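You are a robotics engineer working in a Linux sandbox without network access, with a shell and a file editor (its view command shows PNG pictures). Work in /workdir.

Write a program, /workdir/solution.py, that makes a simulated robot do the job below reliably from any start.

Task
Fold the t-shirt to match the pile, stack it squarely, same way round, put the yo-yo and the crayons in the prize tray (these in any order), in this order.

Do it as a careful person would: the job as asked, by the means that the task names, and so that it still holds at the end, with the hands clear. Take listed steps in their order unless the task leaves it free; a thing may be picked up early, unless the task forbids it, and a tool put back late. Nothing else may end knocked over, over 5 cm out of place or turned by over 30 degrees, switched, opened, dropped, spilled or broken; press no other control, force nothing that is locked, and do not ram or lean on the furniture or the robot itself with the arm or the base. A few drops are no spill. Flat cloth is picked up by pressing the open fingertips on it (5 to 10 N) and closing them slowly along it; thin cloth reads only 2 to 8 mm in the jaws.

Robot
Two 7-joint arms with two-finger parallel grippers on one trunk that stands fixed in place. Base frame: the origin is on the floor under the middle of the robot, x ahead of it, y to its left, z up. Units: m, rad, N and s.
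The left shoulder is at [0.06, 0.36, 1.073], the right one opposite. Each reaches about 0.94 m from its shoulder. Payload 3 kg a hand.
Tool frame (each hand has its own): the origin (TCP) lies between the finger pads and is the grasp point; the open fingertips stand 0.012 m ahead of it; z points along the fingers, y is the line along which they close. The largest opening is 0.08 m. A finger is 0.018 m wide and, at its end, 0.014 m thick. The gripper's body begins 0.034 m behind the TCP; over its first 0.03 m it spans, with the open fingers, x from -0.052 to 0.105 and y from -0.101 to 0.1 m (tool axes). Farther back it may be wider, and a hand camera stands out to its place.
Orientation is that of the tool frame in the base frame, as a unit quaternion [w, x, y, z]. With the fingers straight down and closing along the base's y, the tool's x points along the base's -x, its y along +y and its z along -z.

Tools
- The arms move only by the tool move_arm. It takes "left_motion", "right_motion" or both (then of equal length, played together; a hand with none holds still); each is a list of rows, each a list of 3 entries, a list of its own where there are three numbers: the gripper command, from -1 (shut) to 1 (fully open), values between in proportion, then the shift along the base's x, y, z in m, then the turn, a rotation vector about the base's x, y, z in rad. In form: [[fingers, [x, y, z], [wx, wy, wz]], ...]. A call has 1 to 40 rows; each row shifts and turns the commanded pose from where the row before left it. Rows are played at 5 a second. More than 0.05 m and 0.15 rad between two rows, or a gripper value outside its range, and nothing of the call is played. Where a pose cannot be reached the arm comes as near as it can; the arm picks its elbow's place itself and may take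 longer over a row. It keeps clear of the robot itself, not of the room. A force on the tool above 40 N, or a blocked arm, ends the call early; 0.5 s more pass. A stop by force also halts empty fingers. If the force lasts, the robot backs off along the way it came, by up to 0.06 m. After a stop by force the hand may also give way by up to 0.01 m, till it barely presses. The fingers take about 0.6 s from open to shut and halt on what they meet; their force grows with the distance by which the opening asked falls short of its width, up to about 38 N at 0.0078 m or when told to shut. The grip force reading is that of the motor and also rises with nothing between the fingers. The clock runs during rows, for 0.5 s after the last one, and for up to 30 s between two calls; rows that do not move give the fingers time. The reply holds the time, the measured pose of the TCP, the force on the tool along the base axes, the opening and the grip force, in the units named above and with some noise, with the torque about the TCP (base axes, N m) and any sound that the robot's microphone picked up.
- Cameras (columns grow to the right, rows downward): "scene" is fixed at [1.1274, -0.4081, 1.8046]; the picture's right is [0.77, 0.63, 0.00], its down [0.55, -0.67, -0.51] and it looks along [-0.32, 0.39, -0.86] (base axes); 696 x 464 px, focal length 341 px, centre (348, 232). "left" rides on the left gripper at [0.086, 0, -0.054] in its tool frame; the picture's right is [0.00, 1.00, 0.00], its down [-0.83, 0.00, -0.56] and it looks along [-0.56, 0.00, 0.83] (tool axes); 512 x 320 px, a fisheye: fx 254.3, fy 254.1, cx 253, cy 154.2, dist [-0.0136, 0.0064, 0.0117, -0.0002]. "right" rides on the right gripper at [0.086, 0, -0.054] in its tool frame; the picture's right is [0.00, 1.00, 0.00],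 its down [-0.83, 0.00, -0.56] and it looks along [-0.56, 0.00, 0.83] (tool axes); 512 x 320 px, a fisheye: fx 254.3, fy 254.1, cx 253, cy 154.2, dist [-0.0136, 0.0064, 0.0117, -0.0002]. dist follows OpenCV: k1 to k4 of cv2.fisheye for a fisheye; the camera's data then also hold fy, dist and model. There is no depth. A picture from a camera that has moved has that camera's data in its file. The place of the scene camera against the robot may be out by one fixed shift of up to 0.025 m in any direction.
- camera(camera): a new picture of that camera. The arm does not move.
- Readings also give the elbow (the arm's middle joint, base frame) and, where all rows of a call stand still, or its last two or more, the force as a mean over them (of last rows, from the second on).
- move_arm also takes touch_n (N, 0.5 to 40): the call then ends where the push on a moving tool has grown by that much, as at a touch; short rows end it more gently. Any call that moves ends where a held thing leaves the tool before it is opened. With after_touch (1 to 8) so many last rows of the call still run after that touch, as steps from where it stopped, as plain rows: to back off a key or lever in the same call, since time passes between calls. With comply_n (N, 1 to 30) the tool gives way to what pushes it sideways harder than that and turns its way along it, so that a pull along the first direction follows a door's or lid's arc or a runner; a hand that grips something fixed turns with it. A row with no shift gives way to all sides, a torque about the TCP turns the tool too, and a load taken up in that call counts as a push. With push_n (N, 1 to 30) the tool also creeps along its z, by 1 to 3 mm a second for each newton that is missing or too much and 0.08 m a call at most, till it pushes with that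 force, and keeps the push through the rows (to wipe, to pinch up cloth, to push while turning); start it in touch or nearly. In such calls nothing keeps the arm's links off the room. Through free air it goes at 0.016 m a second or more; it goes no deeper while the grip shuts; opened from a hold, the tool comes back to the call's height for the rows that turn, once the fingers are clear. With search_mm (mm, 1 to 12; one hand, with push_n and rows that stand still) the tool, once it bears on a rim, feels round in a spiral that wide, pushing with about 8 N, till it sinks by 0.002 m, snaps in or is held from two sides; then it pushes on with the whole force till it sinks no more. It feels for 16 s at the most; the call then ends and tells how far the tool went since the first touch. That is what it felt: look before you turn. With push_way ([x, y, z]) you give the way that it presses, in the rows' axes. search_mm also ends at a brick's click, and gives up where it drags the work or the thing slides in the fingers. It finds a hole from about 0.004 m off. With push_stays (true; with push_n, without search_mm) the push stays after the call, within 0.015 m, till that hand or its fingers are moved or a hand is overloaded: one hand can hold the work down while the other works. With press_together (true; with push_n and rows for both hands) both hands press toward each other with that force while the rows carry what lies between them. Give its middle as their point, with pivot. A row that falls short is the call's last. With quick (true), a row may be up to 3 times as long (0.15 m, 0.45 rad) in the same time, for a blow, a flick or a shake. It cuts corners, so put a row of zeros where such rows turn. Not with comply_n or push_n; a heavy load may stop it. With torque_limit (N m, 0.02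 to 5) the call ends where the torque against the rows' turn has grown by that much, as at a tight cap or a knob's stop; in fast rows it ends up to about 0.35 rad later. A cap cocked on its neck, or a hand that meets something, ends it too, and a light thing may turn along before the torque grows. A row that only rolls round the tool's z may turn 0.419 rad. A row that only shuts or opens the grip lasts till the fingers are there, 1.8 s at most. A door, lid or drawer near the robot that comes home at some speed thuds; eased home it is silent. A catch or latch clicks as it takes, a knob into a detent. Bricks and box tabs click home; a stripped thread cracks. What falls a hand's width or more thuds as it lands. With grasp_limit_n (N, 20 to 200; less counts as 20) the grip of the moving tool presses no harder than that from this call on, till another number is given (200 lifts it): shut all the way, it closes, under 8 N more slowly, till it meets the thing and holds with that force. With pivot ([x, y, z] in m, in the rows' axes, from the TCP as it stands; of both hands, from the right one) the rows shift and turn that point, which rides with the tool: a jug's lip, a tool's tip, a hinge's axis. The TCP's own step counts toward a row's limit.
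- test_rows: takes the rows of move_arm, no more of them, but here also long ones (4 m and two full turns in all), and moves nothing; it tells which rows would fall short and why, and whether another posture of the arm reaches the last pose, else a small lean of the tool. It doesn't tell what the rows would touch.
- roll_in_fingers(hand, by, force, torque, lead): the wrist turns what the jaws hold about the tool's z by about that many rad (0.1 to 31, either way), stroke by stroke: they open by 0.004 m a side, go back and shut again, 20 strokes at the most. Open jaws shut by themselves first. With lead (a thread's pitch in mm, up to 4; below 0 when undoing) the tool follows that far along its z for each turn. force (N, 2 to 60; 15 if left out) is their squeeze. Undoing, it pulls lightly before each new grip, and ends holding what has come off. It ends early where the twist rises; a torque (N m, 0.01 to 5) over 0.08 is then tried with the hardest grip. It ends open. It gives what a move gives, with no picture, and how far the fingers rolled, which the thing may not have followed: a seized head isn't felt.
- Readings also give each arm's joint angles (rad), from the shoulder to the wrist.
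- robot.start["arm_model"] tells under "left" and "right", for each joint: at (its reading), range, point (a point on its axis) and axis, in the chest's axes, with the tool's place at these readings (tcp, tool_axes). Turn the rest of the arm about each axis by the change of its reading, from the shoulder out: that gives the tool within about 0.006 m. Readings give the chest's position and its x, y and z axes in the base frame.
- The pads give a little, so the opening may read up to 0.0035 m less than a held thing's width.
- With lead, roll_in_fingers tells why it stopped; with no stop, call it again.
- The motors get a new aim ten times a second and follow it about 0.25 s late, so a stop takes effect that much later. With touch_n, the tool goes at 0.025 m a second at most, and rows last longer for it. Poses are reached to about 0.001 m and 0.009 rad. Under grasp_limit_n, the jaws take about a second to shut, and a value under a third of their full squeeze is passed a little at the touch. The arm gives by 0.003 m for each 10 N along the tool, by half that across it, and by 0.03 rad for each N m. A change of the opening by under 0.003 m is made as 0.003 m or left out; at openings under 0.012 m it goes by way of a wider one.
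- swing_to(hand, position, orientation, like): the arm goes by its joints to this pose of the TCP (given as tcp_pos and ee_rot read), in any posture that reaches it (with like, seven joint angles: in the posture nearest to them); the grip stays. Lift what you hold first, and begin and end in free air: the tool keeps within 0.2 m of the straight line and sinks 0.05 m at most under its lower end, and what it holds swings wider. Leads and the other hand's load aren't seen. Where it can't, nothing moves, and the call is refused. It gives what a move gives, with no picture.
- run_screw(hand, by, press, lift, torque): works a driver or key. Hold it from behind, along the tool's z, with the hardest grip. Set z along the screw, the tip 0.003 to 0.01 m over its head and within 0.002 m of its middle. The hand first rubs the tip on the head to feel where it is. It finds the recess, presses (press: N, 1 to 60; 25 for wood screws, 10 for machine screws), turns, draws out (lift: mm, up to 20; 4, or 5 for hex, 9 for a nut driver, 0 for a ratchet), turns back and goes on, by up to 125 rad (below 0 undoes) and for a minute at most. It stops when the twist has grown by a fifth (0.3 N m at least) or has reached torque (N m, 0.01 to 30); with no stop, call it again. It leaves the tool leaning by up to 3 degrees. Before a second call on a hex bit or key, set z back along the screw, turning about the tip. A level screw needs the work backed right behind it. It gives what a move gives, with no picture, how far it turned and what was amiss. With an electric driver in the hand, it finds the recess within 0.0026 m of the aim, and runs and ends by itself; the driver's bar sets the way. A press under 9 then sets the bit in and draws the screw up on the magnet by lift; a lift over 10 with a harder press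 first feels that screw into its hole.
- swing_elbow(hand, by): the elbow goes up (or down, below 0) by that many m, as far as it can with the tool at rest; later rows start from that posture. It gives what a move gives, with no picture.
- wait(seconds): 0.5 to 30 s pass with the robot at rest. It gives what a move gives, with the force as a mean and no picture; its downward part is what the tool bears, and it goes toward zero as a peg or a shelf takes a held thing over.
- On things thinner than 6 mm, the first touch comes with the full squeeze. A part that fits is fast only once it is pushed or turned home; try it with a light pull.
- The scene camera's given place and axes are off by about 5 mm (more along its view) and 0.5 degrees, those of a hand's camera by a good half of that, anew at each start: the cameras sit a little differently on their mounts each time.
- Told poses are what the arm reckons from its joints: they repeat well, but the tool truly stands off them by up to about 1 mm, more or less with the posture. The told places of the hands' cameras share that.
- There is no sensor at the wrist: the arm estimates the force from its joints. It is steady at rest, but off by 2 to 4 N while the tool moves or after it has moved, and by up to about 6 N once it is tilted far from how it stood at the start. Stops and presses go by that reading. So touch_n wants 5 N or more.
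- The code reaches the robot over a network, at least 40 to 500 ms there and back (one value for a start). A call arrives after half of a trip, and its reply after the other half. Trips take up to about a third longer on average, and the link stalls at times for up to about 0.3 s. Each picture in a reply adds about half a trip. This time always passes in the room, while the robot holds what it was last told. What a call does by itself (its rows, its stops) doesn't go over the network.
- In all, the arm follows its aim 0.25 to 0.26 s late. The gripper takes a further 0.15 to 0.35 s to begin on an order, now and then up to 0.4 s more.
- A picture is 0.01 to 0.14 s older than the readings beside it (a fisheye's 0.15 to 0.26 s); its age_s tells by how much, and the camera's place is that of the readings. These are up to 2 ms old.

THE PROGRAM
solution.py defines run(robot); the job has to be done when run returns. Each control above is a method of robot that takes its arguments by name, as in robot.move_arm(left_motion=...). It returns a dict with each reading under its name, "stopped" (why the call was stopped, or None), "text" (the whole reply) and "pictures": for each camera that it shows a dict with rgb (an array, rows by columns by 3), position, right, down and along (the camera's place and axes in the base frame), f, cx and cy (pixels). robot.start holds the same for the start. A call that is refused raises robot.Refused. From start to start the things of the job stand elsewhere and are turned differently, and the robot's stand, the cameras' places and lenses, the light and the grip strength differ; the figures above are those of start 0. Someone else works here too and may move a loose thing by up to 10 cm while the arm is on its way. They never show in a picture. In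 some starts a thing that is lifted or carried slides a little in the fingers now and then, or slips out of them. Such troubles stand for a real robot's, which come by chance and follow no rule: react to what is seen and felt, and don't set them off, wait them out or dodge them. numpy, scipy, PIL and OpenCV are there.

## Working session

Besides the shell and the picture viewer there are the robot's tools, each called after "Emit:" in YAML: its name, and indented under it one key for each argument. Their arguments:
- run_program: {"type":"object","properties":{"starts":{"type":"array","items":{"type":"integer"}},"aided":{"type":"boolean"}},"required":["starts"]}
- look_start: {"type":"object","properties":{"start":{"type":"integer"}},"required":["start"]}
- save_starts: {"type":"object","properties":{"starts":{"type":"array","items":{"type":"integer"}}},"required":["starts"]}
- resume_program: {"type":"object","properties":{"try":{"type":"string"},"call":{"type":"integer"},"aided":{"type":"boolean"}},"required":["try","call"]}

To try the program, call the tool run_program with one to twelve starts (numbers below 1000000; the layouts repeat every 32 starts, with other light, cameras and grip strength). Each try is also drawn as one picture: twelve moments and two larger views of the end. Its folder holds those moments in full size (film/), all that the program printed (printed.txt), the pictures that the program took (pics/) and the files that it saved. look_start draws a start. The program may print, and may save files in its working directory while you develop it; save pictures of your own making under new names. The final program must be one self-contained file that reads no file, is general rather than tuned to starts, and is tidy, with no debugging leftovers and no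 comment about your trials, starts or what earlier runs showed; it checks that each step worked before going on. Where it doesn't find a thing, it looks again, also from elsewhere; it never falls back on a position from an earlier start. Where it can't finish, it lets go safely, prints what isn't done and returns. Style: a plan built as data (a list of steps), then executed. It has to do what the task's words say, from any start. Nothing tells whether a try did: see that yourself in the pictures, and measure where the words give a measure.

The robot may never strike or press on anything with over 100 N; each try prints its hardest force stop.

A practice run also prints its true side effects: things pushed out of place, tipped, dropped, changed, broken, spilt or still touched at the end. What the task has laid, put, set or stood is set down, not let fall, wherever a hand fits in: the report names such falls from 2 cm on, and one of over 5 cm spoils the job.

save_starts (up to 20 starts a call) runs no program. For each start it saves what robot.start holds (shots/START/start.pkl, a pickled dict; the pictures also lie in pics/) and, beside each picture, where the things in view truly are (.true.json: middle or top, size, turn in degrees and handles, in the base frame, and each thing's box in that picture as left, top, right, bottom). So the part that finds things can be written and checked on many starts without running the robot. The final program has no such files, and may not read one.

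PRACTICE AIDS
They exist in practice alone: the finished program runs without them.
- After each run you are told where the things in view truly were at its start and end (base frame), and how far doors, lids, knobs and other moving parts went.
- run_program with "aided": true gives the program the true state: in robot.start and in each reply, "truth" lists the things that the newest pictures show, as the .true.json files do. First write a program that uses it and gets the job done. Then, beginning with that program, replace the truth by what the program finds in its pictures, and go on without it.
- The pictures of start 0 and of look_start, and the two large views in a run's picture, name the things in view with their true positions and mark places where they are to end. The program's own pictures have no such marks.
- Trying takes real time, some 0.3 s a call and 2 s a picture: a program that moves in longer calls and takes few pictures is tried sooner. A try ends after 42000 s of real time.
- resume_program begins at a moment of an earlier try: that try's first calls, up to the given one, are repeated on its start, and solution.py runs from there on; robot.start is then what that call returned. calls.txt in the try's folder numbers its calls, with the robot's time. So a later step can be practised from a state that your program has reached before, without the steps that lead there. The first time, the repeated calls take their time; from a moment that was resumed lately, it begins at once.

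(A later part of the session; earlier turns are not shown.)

```bash
cd /workdir; cat src/d_table.py src/e_work.py
```

```text
# ---------------------------------------------------------------- what is on the table

TOYS = ('crayons', 'yo-yo')
HEIGHT = {'yo-yo': 0.032, 'crayons': 0.02, 'tray': 0.03}
LEAST_AREA = {'yo-yo': 0.0012, 'crayons': 0.0015, 'tray': 0.01, 'cloth': 0.012}


def things_in(view, kind, region):
    """The blobs of one kind within a region, with their prints and highlights filled in."""
    mask = view[kind] & region
    if kind != 'cloth':
        mask = ~opened(~mask, 0.015)
    return blobs(opened(ndimage.binary_fill_holes(mask), 1.5 * CELL), LEAST_AREA[kind])


def wholly_seen(blob, view):
    return view['seen'][depth(blob) > -0.008].all()


def gripper_skin(gap):
    """Points on the fingers and on the gripper's body, in the tool's axes."""
    fingers = product((-0.011, 0.011), np.outer((1, -1), (gap / 2, gap / 2 + 0.016)).ravel(), (FINGERTIP,))
    body = product(np.linspace(-0.052, 0.105, 12), np.linspace(-0.1, 0.1, 11), (-0.034, -0.1))
    return np.array([*fingers, *body])


class Table:
    """The table top and the things on it, from pictures taken high above it."""

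    def __init__(self, pictures, z):
        self.z = z
        views = [picture.from_above(z) for picture in pictures]
        bare = np.any([part for view in views for part in blobs(opened(view['table'], 0.01), 0.1)[:1]], 0)
        if not np.any(bare):
            raise Trouble('no table in sight')
        self.top = hull(bare)
        self.things = {}
        for picture in pictures:
            self.note(picture, picture.from_above(z + 0.02))
        known = np.any([view[kind] for view in views for kind in LEAST_AREA], 0)
        unknown = self.top & ~bare & ~known & np.any([view['seen'] for view in views], 0)
        self.fixtures = np.any([np.zeros_like(bare), *blobs(opened(unknown, 0.025), 0.015)], 0)
        self.from_edge, self.from_fixtures = depth(self.top), -depth(self.fixtures)
        self.pile_height, self.pile_topping = 0.06, 0

    def note(self, picture, view):
        """Keeps, for each thing, the sighting from most nearly above it."""
        found = {kind: blob for kind in HEIGHT for blob in things_in(view, kind, self.top)[:1]}
        for blob in things_in(view, 'cloth', self.top)[:2]:
            square = blob.sum() * CELL ** 2 > 0.85 * Box.around(GRID[blob]).size.prod()
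            found['pile' if square else 'shirt'] = blob
        for name, blob in found.items():
            box = Box.around(GRID[blob])
            box.slant = length(box.centre - picture.position[:2]) + (not wholly_seen(blob, view))
            if name not in self.things or box.slant < self.things[name].slant:
                self.things[name] = box

    def room(self, points, ignore=()):
        """How far each point is from the table's edge and from the things on it."""
        gaps = [box.outside(points) - 0.02 * (name == 'pile') for name, box in self.things.items() if name != 'shirt' and name not in ignore]
        return np.min([sample(self.from_edge, points), sample(self.from_fixtures, points), *gaps], 0)

    def relief(self, points, ignore=()):
        """How high things stand at each point."""
        heights = [np.clip(2 * (0.01 - sample(self.from_fixtures, points)), 0, 0.35)]
        for name, height in {**HEIGHT, 'pile': self.pile_height + self.pile_topping}.items():
            if name in self.things and name not in ignore:
                beyond = self.things[name].outside(points[..., :2])
                heights.append(height * ((beyond < 0.003) & ((beyond > -0.008) | (name != 'tray'))))
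        return np.max(heights, 0)

    def clash(self, pose, gap, ignore=(), shifts=np.zeros(3)):
        """How deep the gripper would stand in things, at the pose or at each shift from it."""
        skin = gripper_skin(gap) @ tool_axes(pose).T + pose[:3] + shifts[..., None, :]
        heights = self.relief(skin, ignore)
        return np.max((self.z + heights - skin[..., 2]) * (heights > 0), -1, initial=0)

    def best_site(self, cloth, holds, angles, near, ignore=(), leave=None):
        """Where a piece of work fits: the cloth's points on free table, each hold (hand, point, reach) within reach.

        The angles come in order of preference; leave is a box and the points that are to stay out of it.
        Returns the misfit, and the place and angle of the work's axes."""
        origins = GRID[::6, ::6][self.from_edge[::6, ::6] > -0.1]
        sites = []
        for angle in angles:
            cramped = np.maximum(0.025 - self.room(origins[:, None] + turned(cloth, angle), ignore), 0)
            misfit = cramped.max(1) + 60 * cramped.max(1) ** 2 + 3 * cramped.mean(1)
            misfit += 0.02 * length(origins + turned(cloth.mean(0), angle) - near) + 0.02 * abs(angle - angles[0])
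            if leave:
                overlap = np.maximum(0.04 - leave[0].outside(origins[:, None] + turned(leave[1], angle)).min(1), 0)
                misfit += 0.5 * overlap + 15 * overlap ** 2
            for hand, point, reach in holds:
                places = origins + turned(point, angle)
                spare = reach_to_spare(hand, places, reach)
                misfit += 5 * np.maximum(0.01 - spare, 0) + 0.15 * np.maximum(0.07 - spare, 0)
                if reach != RAISED_REACH:
                    misfit += 2 * np.maximum(0.08 - sample(self.from_fixtures, places), 0)
                    misfit += sum(0.3 * np.maximum(0.1 - self.things[toy].outside(places), 0) for toy in TOYS if toy not in ignore)
            sites.append((misfit.min(), origins[misfit.argmin()], angle))
        return min(sites, key=lambda site: site[0])


def angles_about(angle, play, step=0.15):
    return angle + np.array(sorted(np.arange(-round(play / step), round(play / step) + 1) * step, key=abs))


# ---------------------------------------------------------------- looking and handling

PINCH_GAP, PINCH_HEIGHT, PINCH_FORCE = 0.035, FINGERTIP + 0.0011, 25
HELD_WIDTH = 0.0008
SWING_ROWS = 6
# A lift, per waypoint: its share of the way across and of the way up.
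LIFT = np.array([[0, 0], [0.02, 0.25], [0.2, 0.65], [0.45, 0.9], [0.7, 1.0]])
STRAIGHT_LIFT = np.array([[0, 0], [0, 0.5], [0, 0.95], [0.3, 1.0], [0.65, 1.0]])
# A lay keeps the hanging cloth slanting, so that its lower edge trails. Per waypoint: the way still to go and the
# height, each as a share of the hanging length plus a distance.
LAY = np.array([[1.0, 0.035, 1.0, 0.03], [0.74, 0.012, 0.87, 0.012], [0.37, 0.012, 0.58, 0.012],
                [0.09, 0.012, 0.24, 0.014], [0.0, 0.006, 0.0, 0.045], [0.0, 0.0, 0.0, 0.022]])


@dataclass
class Grip:
    """The line along which a hand's jaws close, and its route from there as rows of [x, y, height, turn]."""
    closing: np.ndarray
    route: np.ndarray


def fingertip_drop(tilt):
    """How far the lowest edge of the fingertips is below the tool's centre."""
    return FINGERTIP * np.cos(tilt) + 0.007 * abs(np.sin(tilt))


def descent(hanging, under_hand):
    """A lay's waypoints as (way to go, height), given the length of all that hangs and of the part under this hand."""
    heights = LAY[:, 2] * hanging + LAY[:, 3]
    to_go, marks = (LAY[:, ::2] * under_hand + LAY[:, 1::2])[::-1].T
    return np.c_[np.interp(heights, marks, to_go) + np.maximum(heights - marks[-1], 0), heights]


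def lay_routes(places, goals, descents, direction, turn=None, base=0.0, lift=LIFT):
    """Routes that lift the cloth till it hangs free and lay it out in the given direction, trailing behind the hands."""
    places, goals = np.array(places), np.array(goals)
    if turn is None:
        turn = wrap(bearing(goals[0] - goals[1]) - bearing(places[0] - places[1]))
    lays = np.array([[np.r_[goal - direction * back, base + up, turn] for back, up in waypoints]
                     for goal, waypoints in zip(goals, descents)])
    before, after, low = places.mean(0), lays[:, 0, :2].mean(0), PINCH_HEIGHT

    def lifted(place, top, across, up):
        offset = (1 - across) * (place - before) + across * turned(top[:2] - after, -turn)
        return np.r_[before + across * (after - before) + turned(offset, across * turn), low + up * (top[2] - low), across * turn]
    return [np.array([*(lifted(place, lay[0], *shares) for shares in lift), *lay]) for place, lay in zip(places, lays)]


class Worker:
    def __init__(self, robot):
        self.arms, self.table = Arms(robot), None
        self.home = self.berth = self.half_width = None
        self.first_corner = self.shirt = self.strip = self.on_pile = None

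    # ---- looking

    def look(self, target, distance, hand=None):
        """A picture from above the target. Unless a hand is named, the nearer one looks and the other makes room."""
        target = at_height(target, self.table.z)
        goals = {}
        if hand is None:
            hand = 'left' if target[1] > 0 else 'right'
            goals[OTHER[hand]] = ASIDE[OTHER[hand]]
        goals[hand] = viewing_pose(hand, target, distance)
        self.arms.gap[hand] = WIDE_OPEN
        self.arms.travel(goals, self.table.z + 0.14)
        for raised in goals:
            self.arms.untwist(raised)
        return self.arms.picture(hand)

    def survey(self):
        self.arms.travel(LOOKOUT, 1.15)
        pictures = [self.arms.picture(hand) for hand in SIDE]
        z = height_where_views_agree(pictures, 'table', np.arange(0.55, 0.95, 0.005), GRID[::4, ::4])
        self.table = Table(pictures, z)
        extent = Box.around(GRID[self.table.top]).facing(0)
        for ahead, aside in ((0.1, 0.22), (-0.15, 0.3), (0.25, 0.1)):
            for side in SIDE.values():
                pictures.append(self.look(extent.place(extent.size * [ahead, aside * side]), 0.6))
            self.table = Table(pictures, z)
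            missing = {'shirt', 'pile', *HEIGHT} - set(self.table.things)
            log('survey', z, self.table.things)  #dbg
            if not missing:
                return
        raise Trouble('not found: ' + ', '.join(sorted(missing)))

    def feel_height(self, place, guess):
        """Touches down with shut fingers and returns the height of what they met."""
        hand = max(SIDE, key=lambda h: reach_to_spare(h, place, UPRIGHT_REACH))
        above = pose_at(hand, at_height(place, guess + FINGERTIP + 0.03), bearing(place - SHOULDER[hand][:2]), level=True)
        self.arms.travel({**ASIDE, hand: above}, guess + 0.14)
        if not self.arms.touch_down(hand, 0.1):
            raise Trouble('felt nothing to touch')
        pose = self.arms.pose(hand)
        self.arms.move({hand: above})
        return pose[2] - fingertip_drop(length(pose[4:]))

    def feel_table(self):
        places = GRID[::8, ::8].reshape(-1, 2)
        spare = np.max([reach_to_spare(hand, places, UPRIGHT_REACH) for hand in SIDE], 0)
        room = np.minimum(self.table.room(places), self.table.things['shirt'].outside(places))
        self.table.z = self.feel_height(places[np.minimum(spare, room).argmax()], self.table.z)
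        log('table z', self.table.z)  #dbg

    def shirt_in(self, picture, expected=None):
        table = self.table
        view = picture.from_above(table.z + 0.004)
        eye = picture.position
        toward_eye = (eye[:2] - GRID) * table.pile_height / (eye[2] - table.z)
        pile = np.minimum(*(table.things['pile'].outside(places) for places in (GRID, GRID + toward_eye))) < 0.012
        region = (table.from_edge > -0.05) & ~pile
        found = things_in(view, 'cloth', region)
        if not found:
            return None
        shirt = Shirt(found[0], view, ~view['seen'] | ~region, expected)
        table.things['shirt'] = Box.around(shirt.outline)
        draw(self, picture, shirt)  #dbg
        return shirt

    def see_shirt(self, expected=None, height=0.6):
        target = self.table.things['shirt'].centre
        for distance in (height, 0.6, 0.6):
            shirt = self.shirt_in(self.look(target, distance), expected)
            off_centre = length(self.table.things['shirt'].centre - target)
            if shirt and (off_centre < 0.15 if shirt.true_edge.all() else off_centre < 0.03 and distance >= 0.6):
                break
            target = self.table.things['shirt'].centre if shirt else GRID[self.table.top].mean(0)
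        if not shirt:
            raise Trouble('the shirt is not in sight')
        return shirt

    # ---- handling cloth

    def postures(self, hand, grip):
        """Each way in which a hand could follow its route, as (cost, poses, room taken)."""
        free, closing = self.arms.gap[hand] > 0, grip.closing
        if not free:
            closing = way(self.arms.pose(hand)[3] + np.pi / 2)
        choices = [(abs(skew) * (1 if free else 0.3), yaw, tilt) for skew in angles_about(0, 1.5, 0.37) for tilt in (0, 0.4, -0.4, -0.7)
                   for yaw in yaws_for(hand, grip.route[0], turned(closing, skew)) if free or abs(yaw - self.arms.pose(hand)[3]) < 1.6]
        for cost, yaw, tilt in choices:
            path = np.array([pose_at(hand, [x, y, self.table.z + z], yaw + turn, tilt * way(yaw + turn), free and i == 0)
                             for i, (x, y, z, turn) in enumerate(grip.route)])
            twist, slope = np.abs(path[:, 3] - middle_yaw(hand, path)).max(), abs(tool_axes(path[-1])[2, 1])
            cost += 0.1 * twist + 20 * max(0, twist - YAW_PLAY) + 0.5 * length(path[0, 4:]) + 0.1 * abs(tilt) + slope
            cost += 150 * overstretch(hand, path[:, :3], path[:, 4:]).max()
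            DBG and log('     ', hand, round(yaw, 2), tilt, round(twist, 2), overstretch(hand, path[:, :3], path[:, 4:]).max(), [self.table.clash(pose, PINCH_GAP) for pose in path[[0, -1]]], cost)  #dbg
            path[0, 2] += fingertip_drop(length(path[0, 4:])) - FINGERTIP
            path[-1, 2] += max(0.026 * slope, 0.1 * slope - 0.02)
            cost += 100 * (free * self.table.clash(path[0], PINCH_GAP) + self.table.clash(path[-1], PINCH_GAP))
            yield cost, path, hand_balls(path)

    def plan_paths(self, options, most_cost=2.5):
        """The poses for the best of the options (each a grip for one hand or both) that the arms can carry out."""
        plans = []
        for grips in options:
            for picks in product(*([p for p in self.postures(hand, grip) if p[0] < most_cost] for hand, grip in grips.items())):
                costs, paths, balls = zip(*picks)
                paths, cost = dict(zip(grips, paths)), sum(costs)
                if len(picks) == 2:
                    crossed = (paths['right'] - paths['left'])[:, 1].max()
                    cost += 12 * crowding(*balls) + 20 * max(0, crossed - 0.07)
                plans.append((cost, paths))
                plans[-1] += (costs,)  #dbg
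        plans.sort(key=lambda plan: plan[0])
        log('   path cost', [(round(p[0], 2), *np.round(p[2], 2).tolist()) for p in plans[:1]]); plans = [p[:2] for p in plans]  #dbg
        for cost, paths in plans[:30]:
            if cost < 6 and self.arms.shortfall(paths) < 0.004:
                return paths
        raise Trouble('the cloth is out of reach')

    def pinch(self, paths, gap=PINCH_GAP, thickness=HELD_WIDTH, step=0.009):
        """The free hands press their open fingertips on the cloth where their paths begin, and shut them.

        A hand that catches less than the thickness tries again, with its path moved a step toward the middle."""
        arms = self.arms
        hands = [hand for hand in paths if arms.gap[hand]]
        idle = {hand: pose for hand, pose in ASIDE.items() if hand not in paths}
        arms.gap.update(dict.fromkeys(hands, gap))
        for retries in (2, 1, 0):
            arms.travel({**idle, **{hand: shifted(hand, paths[hand][0], [0, 0, 0.05]) for hand in hands}}, self.table.z + 0.14)
            arms.move({hand: paths[hand][0] for hand in hands}, speed=0.05, ease=2)
            arms.jaws(hands, 0, grasp_limit_n=PINCH_FORCE)
            hands = [hand for hand in hands if arms.width(hand) < thickness]
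            if not (hands and retries):
                break
            arms.jaws(hands, gap + 0.008)
            for hand in hands:
                middle = self.table.things['shirt'].centre if idle else paths[OTHER[hand]][:, :2]
                paths[hand][:, :3] += at_height(step * unit(middle - paths[hand][:, :2]), -0.0004)
        self.check_held(paths)

    def check_held(self, hands):
        for hand in hands:
            if self.arms.width(hand) < HELD_WIDTH:
                raise Trouble(f'the {hand} hand holds no cloth')

    def let_go(self, hands, stroke=(0, 0)):
        """Opens the jaws a little and strokes the pinched pleat over as they leave."""
        self.arms.jaws(hands, max(map(self.arms.width, hands)) + 0.02)
        poses = {hand: self.arms.pose(hand) for hand in hands}
        self.arms.move({hand: [shifted(hand, pose, at_height(stroke, up)) for up in (0.006, 0.05)]
                        for hand, pose in poses.items()}, speed=0.12)

    def lift_and_lay(self, paths, taut=False, speed=0.22):
        arms, top = self.arms, len(LIFT)
        arms.move({hand: path[1:top + 1] for hand, path in paths.items()}, speed, SWING_ROWS)
        self.check_held(paths)
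        if taut:
            stretch = self.pull_taut()
            paths = {hand: [shifted(hand, pose, stretch[hand]) for pose in path] for hand, path in paths.items()}
        snap(self)  #dbg
        arms.move({hand: path[top + 1:] for hand, path in paths.items()}, speed, SWING_ROWS - 1)
        self.check_held(paths)

    def pull_taut(self):
        """The hands draw apart till they feel the cloth between them. Returns the shifts that leave it just straight."""
        poses = {hand: self.arms.pose(hand) for hand in SIDE}
        outward = {hand: side * at_height(unit((poses['left'] - poses['right'])[:2]), 0) for hand, side in SIDE.items()}
        self.arms.move({hand: shifted(hand, poses[hand], 0.02 * outward[hand]) for hand in SIDE}, speed=0.01, touch_n=5)
        log('   taut', [round(length((self.arms.pose(h) - poses[h])[:3]), 4) for h in SIDE])  #dbg
        return {hand: (self.arms.pose(hand) - poses[hand])[:3] - 0.003 * outward[hand] for hand in SIDE}


def snap(w):  #dbg
    p = w.arms.robot.camera(camera='scene')['pictures']['scene']; w.arms.calls += 1; w.arms.shots += 1; cv2.imwrite('s%03d.png' % w.arms.shots, p['rgb'][..., ::-1])  #dbg
def draw(w, picture, shirt=None, marks=(), z=0.004, centre=None, size=(300, 240), tag=''):  #dbg
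    im = cv2.remap(np.ascontiguousarray(picture.rgb[..., ::-1]), *picture.pixels(at_height(GRID, w.table.z + z)), cv2.INTER_LINEAR)  #dbg
    px = lambda p: tuple(np.rint((p - ORIGIN) / CELL).astype(int)[::-1].tolist())  #dbg
    if shirt:  #dbg
        centre = w.table.things['shirt'].centre; tag += ' %.2f' % shirt.merit(shirt.neck, shirt.angle)  #dbg
        for p, g in list(zip(shirt.place(PATTERN), shirt.gaps))[::2]: cv2.circle(im, px(p), 0, (255, 0, 0) if g < 0.018 else (0, 0, 255), -1)  #dbg
    for p in marks: cv2.circle(im, px(p), 0, (255, 255, 255), -1)  #dbg
    im = cv2.getRectSubPix(im, size, tuple(map(float, px(centre))))[::-1, ::-1].copy()  #dbg
    cv2.putText(im, tag, (2, size[1] - 4), 0, 0.4, (0, 255, 255), 1); cv2.imwrite('o%03d.png' % w.arms.shots, im)  #dbg
```

```bash
cd /workdir; cat src/f_fold.py
```

```text
# ---------------------------------------------------------------- spreading and folding the shirt

INSET = 0.018
# Folding a side under, per waypoint: how far inward and how high the hands go, and their share of the way to the fold line.
SLEEVE_TUCK = np.array([[0, 0, 0], [0.015, 0.06, 0.3], [0.08, 0.145, 0.7], [0.19, 0.178, 1],
                        [0.125, 0.138, 1], [0.095, 0.072, 1], [-0.016, 0.022, 1]])
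SIDE_TUCK = np.array([[0, 0, 0], [0.015, 0.06, 0.4], [0.06, 0.11, 0.8], [0.13, 0.115, 1], [-0.016, 0.022, 1]])


def shoulder_point(y):
    """The pattern's place just inside the shoulder seam at that distance from the middle line."""
    return np.array([np.interp(abs(y), *np.array([NECK_SIDE, SHOULDER_END]).T[::-1]) - INSET, y])


class Folder(Worker):
    def table_axis(self):
        return Box.around(GRID[self.table.top]).facing(np.pi / 2).angle

    def draw_out(self, shirt):
        """Lifts the heap by a corner and lays it out long, to the right. The hand keeps hold; returns it and its way."""
        def promise(corner):
            """The shirt's own corners stick out far and are about square; those on the near side are seen best."""
            spare = min(0, max(reach_to_spare(hand, corner.grip) for hand in SIDE), self.table.room(corner.grip) + 0.02)
            offset = corner.place - shirt.middle
            known = self.first_corner is not None and length(corner.place - self.first_corner) < 0.06
            return length(offset) - 0.1 * offset[0] - 0.15 * abs(corner.sharpness - 0.7) + 10 * spare + 0.1 * known
        corner = max(shirt.corners, key=promise)
        hand = 'right' if reach_to_spare('right', corner.grip) > min(0.02, reach_to_spare('left', corner.grip)) else 'left'
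        hanging = length(SLEEVE - HEM * [1, -1]) - 0.01
        cloth = covering(np.array([[0.03, 0], [-0.3, 0.1], [-hanging, 0.08], [-hanging, -0.08], [-0.3, -0.1]]))
        holds = [(hand, [0, 0], LEANING_REACH), (hand, [-hanging - 0.035, 0], UPRIGHT_REACH), ('right', [0, 0], LEANING_REACH),
                 ('left', [0.08 - hanging, 0.08], UPRIGHT_REACH), ('left', [0.08 - hanging, -0.08], UPRIGHT_REACH)]
        misfit, goal, heading = self.table.best_site(cloth, holds, angles_about(self.table_axis() + np.pi, 0.6), shirt.middle)
        log('draw_out', hand, corner.grip, misfit, goal, heading)  #dbg
        twist = wrap(heading - bearing(corner.pointing)) + np.pi / 2
        route, = lay_routes([corner.grip], [goal], [descent(hanging, hanging)], way(heading), wrap(twist))
        paths = self.plan_paths([{hand: Grip(turned(corner.pointing, np.pi / 2), route[:-1])}])
        self.pinch(paths, 0.045)
        self.lift_and_lay(paths)
        self.first_corner, self.table.things['shirt'].centre = goal, goal - way(heading) * hanging / 2
        return hand, way(heading)

    def plan_spread(self, places, closings, near, sleeve_hand, trail):
        """Plans to lay the shirt out between a sleeve's tip and the opposite corner of the hem.

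        It trails away from the robot (1) or toward it (-1)."""
        span, hanging = places['left'] - places['right'], 0.37
        ends = {hand: np.array([0, side * (length(span) - 0.01) / 2]) for hand, side in SIDE.items()}
        cloth = covering(np.array([[-0.02, 0.28], [-0.02, -0.28], [0.35, -0.1], [0.33, 0.03], [0.2, 0.22]]) * [trail, SIDE[sleeve_hand]])
        holds = [(hand, end + [trail * back, 0], reach) for hand, end in ends.items()
                 for back, reach in ((0, LEANING_REACH), (hanging + 0.035, RAISED_REACH))]
        misfit, origin, angle = self.table.best_site(cloth, holds, angles_about(self.table_axis() - np.pi / 2, 0.6), near)
        log('spread', length(span), misfit, origin, angle)  #dbg
        routes = lay_routes([places[hand] for hand in SIDE], origin + turned(list(ends.values()), angle), [descent(hanging, hanging)] * 2, -trail * way(angle))
        return {hand: Grip(closings[hand], route) for hand, route in zip(SIDE, routes)}

    def open_out(self, shirt):
        """Takes a corner and then the one that hangs lowest from it, and lays the shirt out between the two.

        The first corner belongs in the right hand. If that cannot reach it, the left one brings it over."""
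        hand, direction = self.draw_out(shirt)
        held = self.arms.pose(hand)[:2]
        if hand == 'left':
            self.let_go([hand], 0.02 * direction)
            shirt = self.see_shirt()
            held = max(shirt.corners, key=lambda c: c.place @ direction).grip
        elif not (shirt := self.shirt_in(self.look(held - 0.42 * direction, 0.45, 'left'))):
            raise Trouble('the shirt is not in sight')
        corner = max(shirt.corners, key=lambda c: length(c.place - held) + 0.15 * c.sharpness)
        closings = {'right': turned(direction, np.pi / 2), 'left': turned(corner.pointing, np.pi / 2)}
        self.lay(self.plan_spread({'right': held, 'left': corner.grip}, closings, shirt.middle, 'right', -1))

    def lay_site(self, hands, points, near, ignore=()):
        """Where to lay the shirt that the hands hold by two points of one side, the first at the shoulder.

        They have to reach its other side as well, and both have to reach its waist."""
        side, half = np.sign(points[0][1]), self.half_width
        cloth = covering(PATTERN[::9])
        cloth[:, 1] = side * np.minimum(side * cloth[:, 1], np.interp(cloth[:, 0], (HEM[0], 0), (HEM[1], half)))
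        holds = []
        for hand, point, waist_reach in zip(hands, points, (NEAR_HAND_REACH, FAR_HAND_REACH)):
            holds += [(hand, point, UPRIGHT_REACH), (hand, [point[0], -side * half], LEANING_REACH),
                      (hand, [point[0], -side * (SLEEVE[1] + 0.035)], RAISED_REACH), (hand, [WAIST, SIDE[hand] * 0.08], waist_reach)]
        angles = angles_about(self.table_axis() + np.pi * (hands[0] == 'right'), 0.9)
        strip = np.clip(PATTERN[::9], [-1, -half], [1, half])
        return self.table.best_site(cloth, holds, angles, near, ignore, self.berth and (self.berth, strip))

    def lay(self, grips):
        paths = self.plan_paths([grips])
        middle_line = np.mean([grip.route[len(LIFT):, :2] for grip in grips.values()], 0)
        self.pinch(paths)
        self.lift_and_lay(paths, taut=True)
        self.let_go(paths, 0.02 * unit(middle_line[-1] - middle_line[0]))
        self.table.things['shirt'].centre = middle_line.mean(0)

    def plan_flat(self, shirt, side):
        """Plans to take a shoulder and the hem's corner below it and lay the shirt flat, face up."""
        points = np.array([shoulder_point(side * (self.half_width + 0.01)), (HEM + [0.015, -0.015]) * [1, side]])
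        cloth = GRID[shirt.blob]
        away = length(cloth - shirt.place((HEM + [-0.03, 0.03]) * [1, side]))
        if away.min() > 0.14 or shirt.flatness(points[0], 0.045) < 0.5:
            return None
        places = np.array([shirt.inside(shirt.spot(points[0])), cloth[away < away.min() + 0.032].mean(0)])
        doubt = away.min() - 0.1 * shirt.flatness(SLEEVE * [1, side], 0.1)
        if not shirt.face_up:
            points, side = points * [1, -1], -side
        points[1] = points[0] + unit(points[1] - points[0]) * length(places[1] - places[0])
        above_middle = np.abs(points[:, 1]) - PINCH_GAP / 2
        descents = [descent(above + SLEEVE[1], above + edge[1]) for above, edge in zip(above_middle, (SLEEVE, HEM))]
        plans = []
        for hands in (('left', 'right'), ('right', 'left')):
            awkward = sum(10 * max(0, -reach_to_spare(hand, place)) for hand, place in zip(hands, places))
            awkward += 10 * max(0, SIDE[hands[0]] * (places[1] - places[0])[1] - 0.05)
            if awkward < 0.5:
                misfit, neck, angle = self.lay_site(hands, points, shirt.middle)
                direction = turned([0, side], angle)
                routes = lay_routes(places, neck + turned(points, angle) - direction * PINCH_GAP / 2, descents, direction)
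                grips = {hand: Grip(way(shirt.angle + np.pi / 2), route) for hand, route in zip(hands, routes)}
                plans.append((misfit + awkward + doubt, grips))
                log('plan_lay', hands, misfit, neck, wrap(angle), direction)  #dbg
        return min(plans, key=lambda plan: plan[0], default=None)

    def plan_diagonal(self, shirt, side):
        """Plans to take a sleeve's tip and the opposite corner of the hem, and to lay the shirt with its chest up."""
        corners = [shirt.corner_at(SLEEVE * [1, side], 0.07), shirt.corner_at(HEM * [1, -side], 0.06)]
        if not all(corners):
            return None
        sleeve_hand = 'left' if corners[0].place[1] > corners[1].place[1] else 'right'
        corners = dict(zip((sleeve_hand, OTHER[sleeve_hand]), corners))
        spare = min(reach_to_spare(hand, corner.grip) for hand, corner in corners.items())
        beyond = (shirt.neck - corners['left'].place) @ turned(corners['right'].place - corners['left'].place, np.pi / 2)
        places = {hand: corner.grip for hand, corner in corners.items()}
        closings = {hand: turned(corner.pointing, np.pi / 2) for hand, corner in corners.items()}
        return -spare, self.plan_spread(places, closings, shirt.middle, sleeve_hand, 1 if (beyond > 0) == shirt.face_up else -1)

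    def fold_line(self, side):
        """The two ends of a side's fold in the pattern. It runs in a little, so that the hem ends up hidden."""
        return np.array([shoulder_point(side * self.half_width), [HEM[0] + INSET, side * (self.half_width - X.taper)]])

    def lies_flat(self, shirt):
        ends = np.array([self.fold_line(side) for side in (1, -1)])
        spare = max(min(reach_to_spare(hand, shirt.place(ends[:, 0])).min(), reach_to_spare(OTHER[hand], shirt.place(ends[:, 1])).min())
                    for hand in SIDE)
        log('   flat?', shirt.face_up, spare, shirt.flatness(HEM * [1, 0], 0.11), shirt.flatness(0 * HEM, 0.1), [shirt.flatness(SLEEVE * [1, side], 0.1) for side in (1, -1)])  #dbg
        return (shirt.recognised and shirt.print_shows() and spare > 0 and shirt.flatness(HEM * [1, 0], 0.11) > 0.75
                and shirt.flatness(np.zeros(2), 0.1) > 0.7)

    def lay_by(self, planner, shirt):
        """Lays the shirt out anew, from the side that suits best. Returns whether there was one."""
        plans = [plan for side in (1, -1) if (plan := planner(shirt, side)) and plan[0] < 0.8]
        if plans:
            log('DO', planner.__name__)  #dbg
            self.lay(min(plans, key=lambda plan: plan[0])[1])
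        return bool(plans)

    def lay_flat(self):
        half_done, self.shirt, turn_over = self.shirt, None, False
        if half_done:
            self.lay_by(self.plan_flat, half_done)
        for _ in range(7):
            shirt = self.see_shirt()
            if self.lies_flat(shirt):
                self.shirt = shirt
                return
            turn_over = shirt.recognised and not (shirt.face_up or turn_over)
            planners = (self.plan_diagonal, self.plan_flat) if turn_over else (self.plan_flat, self.plan_diagonal)
            if not (shirt.recognised and any(self.lay_by(planner, shirt) for planner in planners)):
                self.open_out(shirt)
        raise Trouble('the shirt does not lie flat')

    def fold_under(self, shirt, side, narrower=0.0):
        """Lifts one side by its fold line till the rest of it hangs, and lays it back so that this trails underneath."""
        line, outward = self.fold_line(side), turned([0, side], shirt.angle)
        line[:, 1] -= side * narrower
        outline = turned(shirt.outline - shirt.neck, -shirt.angle)
        hem = outline[outline[:, 0] < HEM[0] + 0.04]
        gathered = np.clip(HEM[1] - (side * hem[:, 1]).max(), 0, 0.03)
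        at_hem = hem[length(hem - [HEM[0] - 0.02, line[1, 1] - side * gathered / 2]).argmin()] + [INSET, 0]
        places = [shirt.inside(shirt.spot(line[0])), shirt.inside(shirt.place(at_hem))]
        line[:, 0] = turned(places - shirt.neck, -shirt.angle)[:, 0]
        sleeve_out = (side * outline[:, 1]).max() > HEM[1] + 0.025
        back, up, share = (SLEEVE_TUCK if sleeve_out else SIDE_TUCK).T
        if sleeve_out: back, up = back * np.where(back > 0.15, X.back, 1), np.minimum(up, X.top)
        grips = []
        for place, goal, end in zip(places, shirt.place(line) - 0.012 * outward, (1, -1)):
            taut = 0.01 * end * np.minimum(up / 0.07, 1) * share
            track = place + np.outer(share, goal - place) - np.outer(back, outward) + np.outer(taut, way(shirt.angle))
            grips.append(Grip(outward, np.c_[track, np.maximum(up, PINCH_HEIGHT), 0 * up]))
        log('fold_under', side, sleeve_out, gathered, turned(places - shirt.neck, -shirt.angle).ravel())  #dbg
        paths = self.plan_paths([dict(zip(SIDE, grips)), dict(zip(SIDE, grips[::-1]))])
        self.pinch(paths)
        top = up.argmax() + 1
        for part in (slice(1, top), slice(top, None)):
            self.arms.move({hand: path[part] for hand, path in paths.items()}, speed=0.16, ease=3)
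            self.check_held(paths)
            part.start == 1 and snap(self)  #dbg
        self.let_go(paths, 0.02 * outward)

    def see_strip(self, angle):
        """Looks at the shirt with its sides folded in. Returns its outline in the axes of its box."""
        shirt = self.shirt = self.see_shirt(height=0.45)
        box = Box.around(shirt.outline).facing(angle)
        x, y = box.local(shirt.outline).T
        sides = [(np.abs(x + 0.01) < 0.3 * box.size[0]) & (y * side > 0) for side in (1, -1)]
        self.strip = Box.around(shirt.outline, box.angle + np.mean([np.polyfit(x[edge], y[edge], 1)[0] for edge in sides]))
        aside = self.strip.local(shirt.letters.mean(0))[1] if shirt.face_up else 0
        shirt.adopt(self.strip.place([self.strip.size[0] / 2 - 2 * NECK_SIDE[0], aside]), self.strip.angle)
        return self.strip.local(shirt.outline)

    def fold_sides(self):
        """Folds both sides under, first the one whose sleeve is tucked in already."""
        shirt, self.shirt = self.shirt, None
        first = X.order * min((1, -1), key=lambda side: shirt.flatness(SLEEVE * [1, side], 0.1))
        self.fold_under(shirt, first)
        shirt = self.see_shirt((shirt.neck, shirt.angle), 0.55)
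        if not shirt.recognised:
            raise Trouble('the shirt has lost its shape')
        x, y = turned(shirt.outline - shirt.neck, -shirt.angle).T
        excess = np.max(first * y[np.abs(x - WAIST) < 0.02]) - self.half_width + X.taper / 2
        log('   excess', excess)  #dbg
        self.fold_under(shirt, -first, np.clip(excess / 2, -0.008, 0.008))
        x, y = self.see_strip(shirt.angle).T
        edges = np.abs(y[np.abs(x + 0.02) < 0.18])
        log('   strip', self.strip, 'widths', [np.ptp(np.r_[0, y[np.abs(x - k) < 0.01]]).round(3) for k in (-0.2, -0.1, 0, 0.1, 0.18)], 'print', self.strip.local(self.shirt.neck), edges.min().round(3), edges.max().round(3))  #dbg
        if (not self.shirt.face_up or abs(self.strip.local(self.shirt.neck)[1]) > 0.018 or self.strip.size[0] < -HEM[0] - 0.01
                or np.abs(edges - self.half_width).max() > 0.024):
            raise Trouble('the sides are not folded evenly')
```

```bash
cd /workdir; cat src/g_stack.py
```

```text
# ---------------------------------------------------------------- the pile

# The waist is pinched well inside its edges and through every layer, or the hanging flaps would swing open.
WAIST_INSET, WAIST_GAP, ALL_LAYERS = 0.04, 0.055, 0.0051
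HALF_HANGING = NECK_SIDE[0] - WAIST - WAIST_GAP / 2 + 0.01
STRIP_LENGTH = 0.475
FOLD_HOLD = np.array([-0.097, 0.06])
ROLL = np.array([0, 1, 1, 1, 1, 1, 1, 0.8, 0.3, 0, 0])
GYRATION = 0.088
FOLDED_THICKNESS = 0.035
BARE_TILTS, COVERED_TILTS = (0, -0.15, -0.3), (0.5, 0.4)


class Stacker(Folder):
    def cloth_on_pile(self, height):
        """The outline and the print of what lies at that height where the pile is."""
        last = self.table.things['pile']
        centre, clear_of_strip = last.centre, self.strip.outside(GRID) > 0 if self.strip else True
        for distance, margin in ((0.42, 0.075), (0.47, 0.045), (0.55, 0.18)):
            picture = self.look(centre, distance)
            view = picture.from_above(self.table.z + height)
            draw(self, picture, None, along_edges(last.corners(), 0.008), height, last.centre, (180, 144))  #dbg
            for blob in things_in(view, 'cloth', (last.outside(GRID) < (margin if self.home else 0.18)) & clear_of_strip)[:1]:
                centre = GRID[blob].mean(0)
                if wholly_seen(hull(blob), view) and (not self.home or 0.75 < blob.sum() * CELL ** 2 / last.size.prod() < 1.3):
                    return outline_of(blob), lettering(blob, view)
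        raise Trouble('the pile is not as it should be')

    def see_pile(self):
        """Looks at the pile from above. The angle of its box is the way from the print to the collar."""
        outline, letters = self.cloth_on_pile(0.75 * self.table.pile_height)
        pile, last = Box.around(outline), self.table.things['pile']
        if self.home and np.abs(pile.facing(last.angle).size - self.home.size).max() > 0.025:
            raise Trouble('the pile has lost its shape')
        if self.home:
            pile = pile.facing(last.angle)
        elif len(letters) * CELL ** 2 > 0.4 * PRINT_AREA:
            pile = pile.facing(pile.angle + np.pi / 2 * pile.local(letters).std(0).argmin())
            pile = pile.facing(pile.angle + np.pi * (pile.local(letters)[:, 0].mean() > 0))
        else:
            raise Trouble('the print on the pile does not show')
        self.table.things['pile'] = pile
        log('pile', self.table.things['pile'])  #dbg
        return self.table.things['pile']

    def measure_pile(self):
        table = self.table
        near_corner = max(table.things['pile'].corners(0.05), key=lambda corner: max(reach_to_spare(hand, corner) for hand in SIDE))
        table.pile_height = self.feel_height(near_corner, table.z + 0.06) - table.z
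        self.home = self.see_pile()
        self.half_width = self.home.size[1] / 2 + X.half
        self.berth = next(self.berths(), None)
        log('berth', self.berth)  #dbg

    def berths(self, strip=None):
        """Where one push could take the pile for both hands to lay the shirt on it, the best first."""
        pile, found, ignore = self.table.things['pile'], [], ['pile'] if strip else ['pile', *TOYS]
        shifts = 0.02 * np.array(list(product(range(-25, 26), repeat=2)))
        skews, centres = wrap(bearing(shifts) - pile.angle, np.pi / 2), pile.centre + shifts
        for turn in angles_about(0, 0.75):
            outline = centres[:, None] + turned(along_edges(pile.corners(), 0.05) - pile.centre, turn)
            room = self.table.room(outline, ignore)
            fits = (np.minimum(room, strip.outside(outline) - 0.005) if strip else room).min(1) > 0.01
            fits &= (np.maximum(np.abs(skews), np.abs(skews - turn)) < 0.45) & (abs(turn) <= 3 * length(shifts))
            fits |= ~shifts.any(1) & (turn == 0)
            costs = length(shifts) + 0.1 * abs(turn) + 0.1 * shifts.any(1)
            for hand, side in SIDE.items():
                laid, raised = (centres + turned(FOLD_HOLD * [1, side] + [back, 0], pile.angle + turn) for back in (0, HALF_HANGING + 0.035))
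                spare = np.minimum(reach_to_spare(hand, laid, STACKING_REACH), reach_to_spare(hand, raised, RAISED_REACH))
                costs += 4 * np.maximum(0.04 - spare, 0) + 2 * np.maximum(-reach_to_spare(hand, laid, (0.3, 1)), 0)
                fits &= spare > 0
            found += [(costs[i], Box(centres[i], pile.size, pile.angle + turn)) for i in np.flatnonzero(fits)]
        for cost, berth in sorted(found, key=lambda item: item[0])[:150]:
            berth = pile if np.array_equal(berth.centre, pile.centre) else berth
            berth.cost = cost
            if berth is pile or (self.plan_push(pile, berth, BARE_TILTS, ignore) and self.plan_push(berth, self.home, COVERED_TILTS, ignore)):
                yield berth

    def plan_push(self, pile, goal, tilts, ignore=('pile',)):
        """A hand and its poses for pushing the pile by its lowest shirt. A tilt keeps the hand off what lies on top."""
        shift, turn = goal.centre - pile.centre, wrap(goal.angle - pile.angle)
        face = pile.facing(bearing(shift) - turn / 2)
        skew = wrap(bearing(shift) - turn / 2 - face.angle)
        aside = np.clip(-face.size[0] / 2 * np.tan(skew) - GYRATION ** 2 * turn / max(length(shift), 0.01), -0.045, 0.045)

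        def pose(yaw, tilt, share, off=0.0, up=0.0):
            angle = face.angle + share * turn
            place = pile.centre + share * shift + turned([-face.size[0] / 2 - 0.009 - FINGERTIP * np.sin(tilt) - off, aside], angle)
            return np.r_[place, self.table.z + 0.004 + fingertip_drop(tilt) + up, yaw + share * turn, tilt * way(angle)]
        stations = [(0, 0.025, 0.08), (0, 0.025), *zip(np.linspace(0, 1, 5)), (1, 0.025), (1, 0.025, 0.08)]
        hands = [(hand, yaw) for hand in sorted(SIDE, key=lambda hand: -SIDE[hand] * pile.centre[1])
                 for yaw in yaws_for(hand, pile.centre + shift / 2, way(face.angle + np.pi / 2))]
        for camera_high, tilt, (hand, yaw) in product((True, False), tilts, hands):
            if camera_high != ((np.cos(yaw - face.angle) < 0) == (tilt > 0)):
                continue
            path = np.array([pose(yaw, tilt, *station) for station in stations])
            if not (overstretch(hand, path[:, :3], path[:, 4:]).max() > 0.01 or np.abs(path[:, 3] - middle_yaw(hand, path)).max() > YAW_PLAY
                    or any(self.table.clash(station, WIDE_OPEN, ignore) for station in path)):
                return hand, path
        return None

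    def push_pile(self, goal, tilts):
        hand, path = self.plan_push(self.table.things['pile'], goal, tilts) or (None, None)
        if not hand or self.arms.shortfall({hand: path}) > 0.004:
            raise Trouble('the pile is out of reach')
        log('push', hand, path[2], path[-3])  #dbg
        self.arms.gap[hand] = WIDE_OPEN
        self.arms.travel({**ASIDE, hand: path[0]}, self.table.z + 0.16)
        stuck = self.arms.move({hand: path[1:-2]}, speed=0.025, touch_n=18)
        self.arms.move({hand: self.arms.pose(hand) + path[-2:] - path[-3]}, speed=0.1)
        if stuck:
            raise Trouble('the pile does not slide')
        self.table.things['pile'] = goal

    def plan_stacking(self, pile, shift=np.zeros(2)):
        """Plans to pinch both sides of the strip halfway between collar and hem, and to lay it on the pile."""
        x, y = self.strip.local(self.shirt.outline).T
        hem, collar = np.median(x[(x < 0) & (np.abs(y) < 0.07)]), x.max()
        over_the_edge = max(0, STRIP_LENGTH - (collar - hem)) * -np.sign(self.strip.local(pile.centre)[0])
        waist = (hem + collar + over_the_edge) / 2 + X.waist
        edges = [np.median(y[(np.abs(x - waist) < 0.02) & (y * side > 0)]) - side * X.inset for side in SIDE.values()]
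        hold = np.array([FOLD_HOLD[0], np.ptp(edges) / 2 + 0.004])
        routes = lay_routes(self.strip.place([[waist, edge] for edge in edges]) + shift, pile.place([hold, hold * [1, -1]]),
                            [descent(HALF_HANGING, HALF_HANGING)] * 2, -way(pile.angle),
                            base=self.table.pile_height + 0.006, lift=STRAIGHT_LIFT)
        paths = self.plan_paths([{hand: Grip(way(self.strip.angle), route) for hand, route in zip(SIDE, routes)}], 1.4)
        inward = {hand: unit((paths[OTHER[hand]] - paths[hand])[:, :2]) * X.roll * ROLL[:, None] for hand in SIDE}
        for hand, path in paths.items():
            path[1:] = [pose_at(hand, pose[:3], pose[3], pose[4:] + lean) for pose, lean in zip(path[1:], inward[hand][1:])]
        return paths

    def choose_berth(self):
        """The best berth that the arms can serve, and how far the strip has to give way to it along its length."""
        strip = self.strip
        away = -np.sign(strip.local(self.table.things['pile'].centre)[0]) * way(strip.angle)
        options = [(berth.cost + distance + 0.06 * bool(distance), berth, distance * away) for distance in (0, 0.04, 0.08, 0.12)
                   for berth in islice(self.berths(Box(strip.centre + distance * away, strip.size, strip.angle)), 0, 21, 10)]
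        for _, berth, shift in sorted(options, key=lambda option: option[0]):
            with suppress(Trouble):
                self.plan_stacking(berth, shift)
                log('berth', berth, shift, [round(o[0], 2) for o in options])  #dbg
                return berth, shift
        raise Trouble('there is no room for the pile where both hands reach')

    def drag_strip(self, shift):
        strip = self.strip
        end = strip.centre + unit(shift) * (strip.size[0] / 2 - 0.035)
        route = [np.r_[end + share * (shift + 0.01 * unit(shift)), up, 0] for share, up in ((0, PINCH_HEIGHT), (0, 0.022), (1, 0.022))]
        paths = self.plan_paths([{hand: Grip(shift, np.array(route))} for hand in SIDE])
        self.pinch(paths)
        self.arms.move({hand: path[1:] for hand, path in paths.items()}, speed=0.06)
        self.let_go(paths, 0.01 * unit(shift))
        self.table.things['shirt'].centre = strip.centre + shift / 2
        self.see_strip(strip.angle)

    def fetch_pile(self):
        berth, shift = self.choose_berth()
        if shift.any():
            self.drag_strip(shift)
        if berth is not self.table.things['pile']:
            self.push_pile(berth, BARE_TILTS)
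        self.plan_stacking(self.see_pile())

    def stack(self):
        """Lifts the strip by its waist, so that it folds in half, and lays it on the pile."""
        pile, angle = self.table.things['pile'], self.strip.angle
        self.see_strip(angle)
        paths = self.plan_stacking(pile)
        self.shirt = self.strip = None
        self.pinch(paths, X.gap, ALL_LAYERS, -0.003)
        self.lift_and_lay(paths, speed=X.speed)
        self.let_go(paths, -0.02 * way(pile.angle))
        self.on_pile, self.table.pile_topping = Box(np.zeros(2), pile.size, 0), FOLDED_THICKNESS

    def see_stacked(self):
        """The stacked shirt's outline, its print and the box round its body, in the pile's axes."""
        pile = self.table.things['pile']
        outline, letters = map(pile.local, self.cloth_on_pile(self.table.pile_height + FOLDED_THICKNESS / 2))
        x, y = (outline - outline.mean(0)).T
        sides = [(np.abs(x) < 0.07) & (y * side > 0) for side in (1, -1)]
        return outline, letters, Box.around(outline, np.mean([np.polyfit(x[edge], y[edge], 1)[0] for edge in sides]))

    def check_stack(self):
        pile = self.table.things['pile']
        outline, letters, self.on_pile = self.see_stacked()
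        x, y = self.on_pile.local(outline).T
        sticking_out = max(np.max(y * side) - np.median(side * y[(np.abs(x) < 0.08) & (y * side > 0)]) for side in (1, -1))
        off_edges = np.abs(np.abs([outline.min(0), outline.max(0)]) - pile.size / 2).max()
        off_middle = abs(self.on_pile.local(letters.mean(0))[1]) if len(letters) else np.inf
        log('final', pile.size, outline.min(0), outline.max(0), 'size', self.on_pile.size, 'out/edge/mid/turn', np.array([sticking_out, off_edges, off_middle, self.on_pile.angle]), 'widths', np.array([np.ptp(y[np.abs(x - k) < 0.008]) for k in (-0.08, 0, 0.07)])); snap(self)  #dbg
        if X.redo and max(sticking_out / 0.015, off_edges / 0.023, off_middle / 0.02, np.abs(self.on_pile.size - pile.size).max() / 0.027) > X.redo.pop(0):
            raise Trouble('the shirt does not lie neatly')

    def unstack(self):
        """Takes the shirt off the pile by its shoulders and lays it out on the table."""
        pile, points = self.table.things['pile'], np.array([shoulder_point(side * 0.085) for side in SIDE.values()])
        _, neck, angle = self.lay_site(('right', 'left'), self.fold_line(-1), pile.centre)
        hanging, self.table.pile_topping = points[0, 0] - HEM[0], 0
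        routes = lay_routes(pile.place(self.on_pile.place(points + [self.on_pile.size[0] / 2 - 0.02, 0])), neck + turned(points, angle),
                            [descent(hanging, hanging)] * 2, way(angle))
        for route in routes:
            route[0, 2] += self.table.pile_height + 0.006
        paths = self.plan_paths([{hand: Grip(way(pile.angle), route) for hand, route in zip(SIDE, routes)}])
        self.pinch(paths)
        self.on_pile, self.table.things['shirt'].centre = None, neck + WAIST * way(angle)
        self.lift_and_lay(paths)
        self.let_go(paths, 0.02 * way(angle))
        self.see_strip(angle)

    def find_pile_again(self):
        """Updates the pile's place: by the shirt on it, if that hides it."""
        if not self.on_pile:
            return self.see_pile()
        last, seen = self.table.things['pile'], self.see_stacked()[2]
        angle = last.angle + seen.angle - self.on_pile.angle
        self.table.things['pile'] = Box(last.place(seen.centre) - turned(self.on_pile.centre, angle), last.size, angle)
        log('final', self.table.things['pile'].centre - self.home.centre, angle - self.home.angle, 'size', seen.size); snap(self)  #dbg
        return self.table.things['pile']

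    def return_pile(self):
        for allowed in (0.015, 0.03, 0.04):
            if not self.home or length(self.table.things['pile'].centre - self.home.centre) < allowed:
                return
            self.push_pile(self.home, COVERED_TILTS)
            self.find_pile_again()
        raise Trouble('the pile is not back in its place')
```

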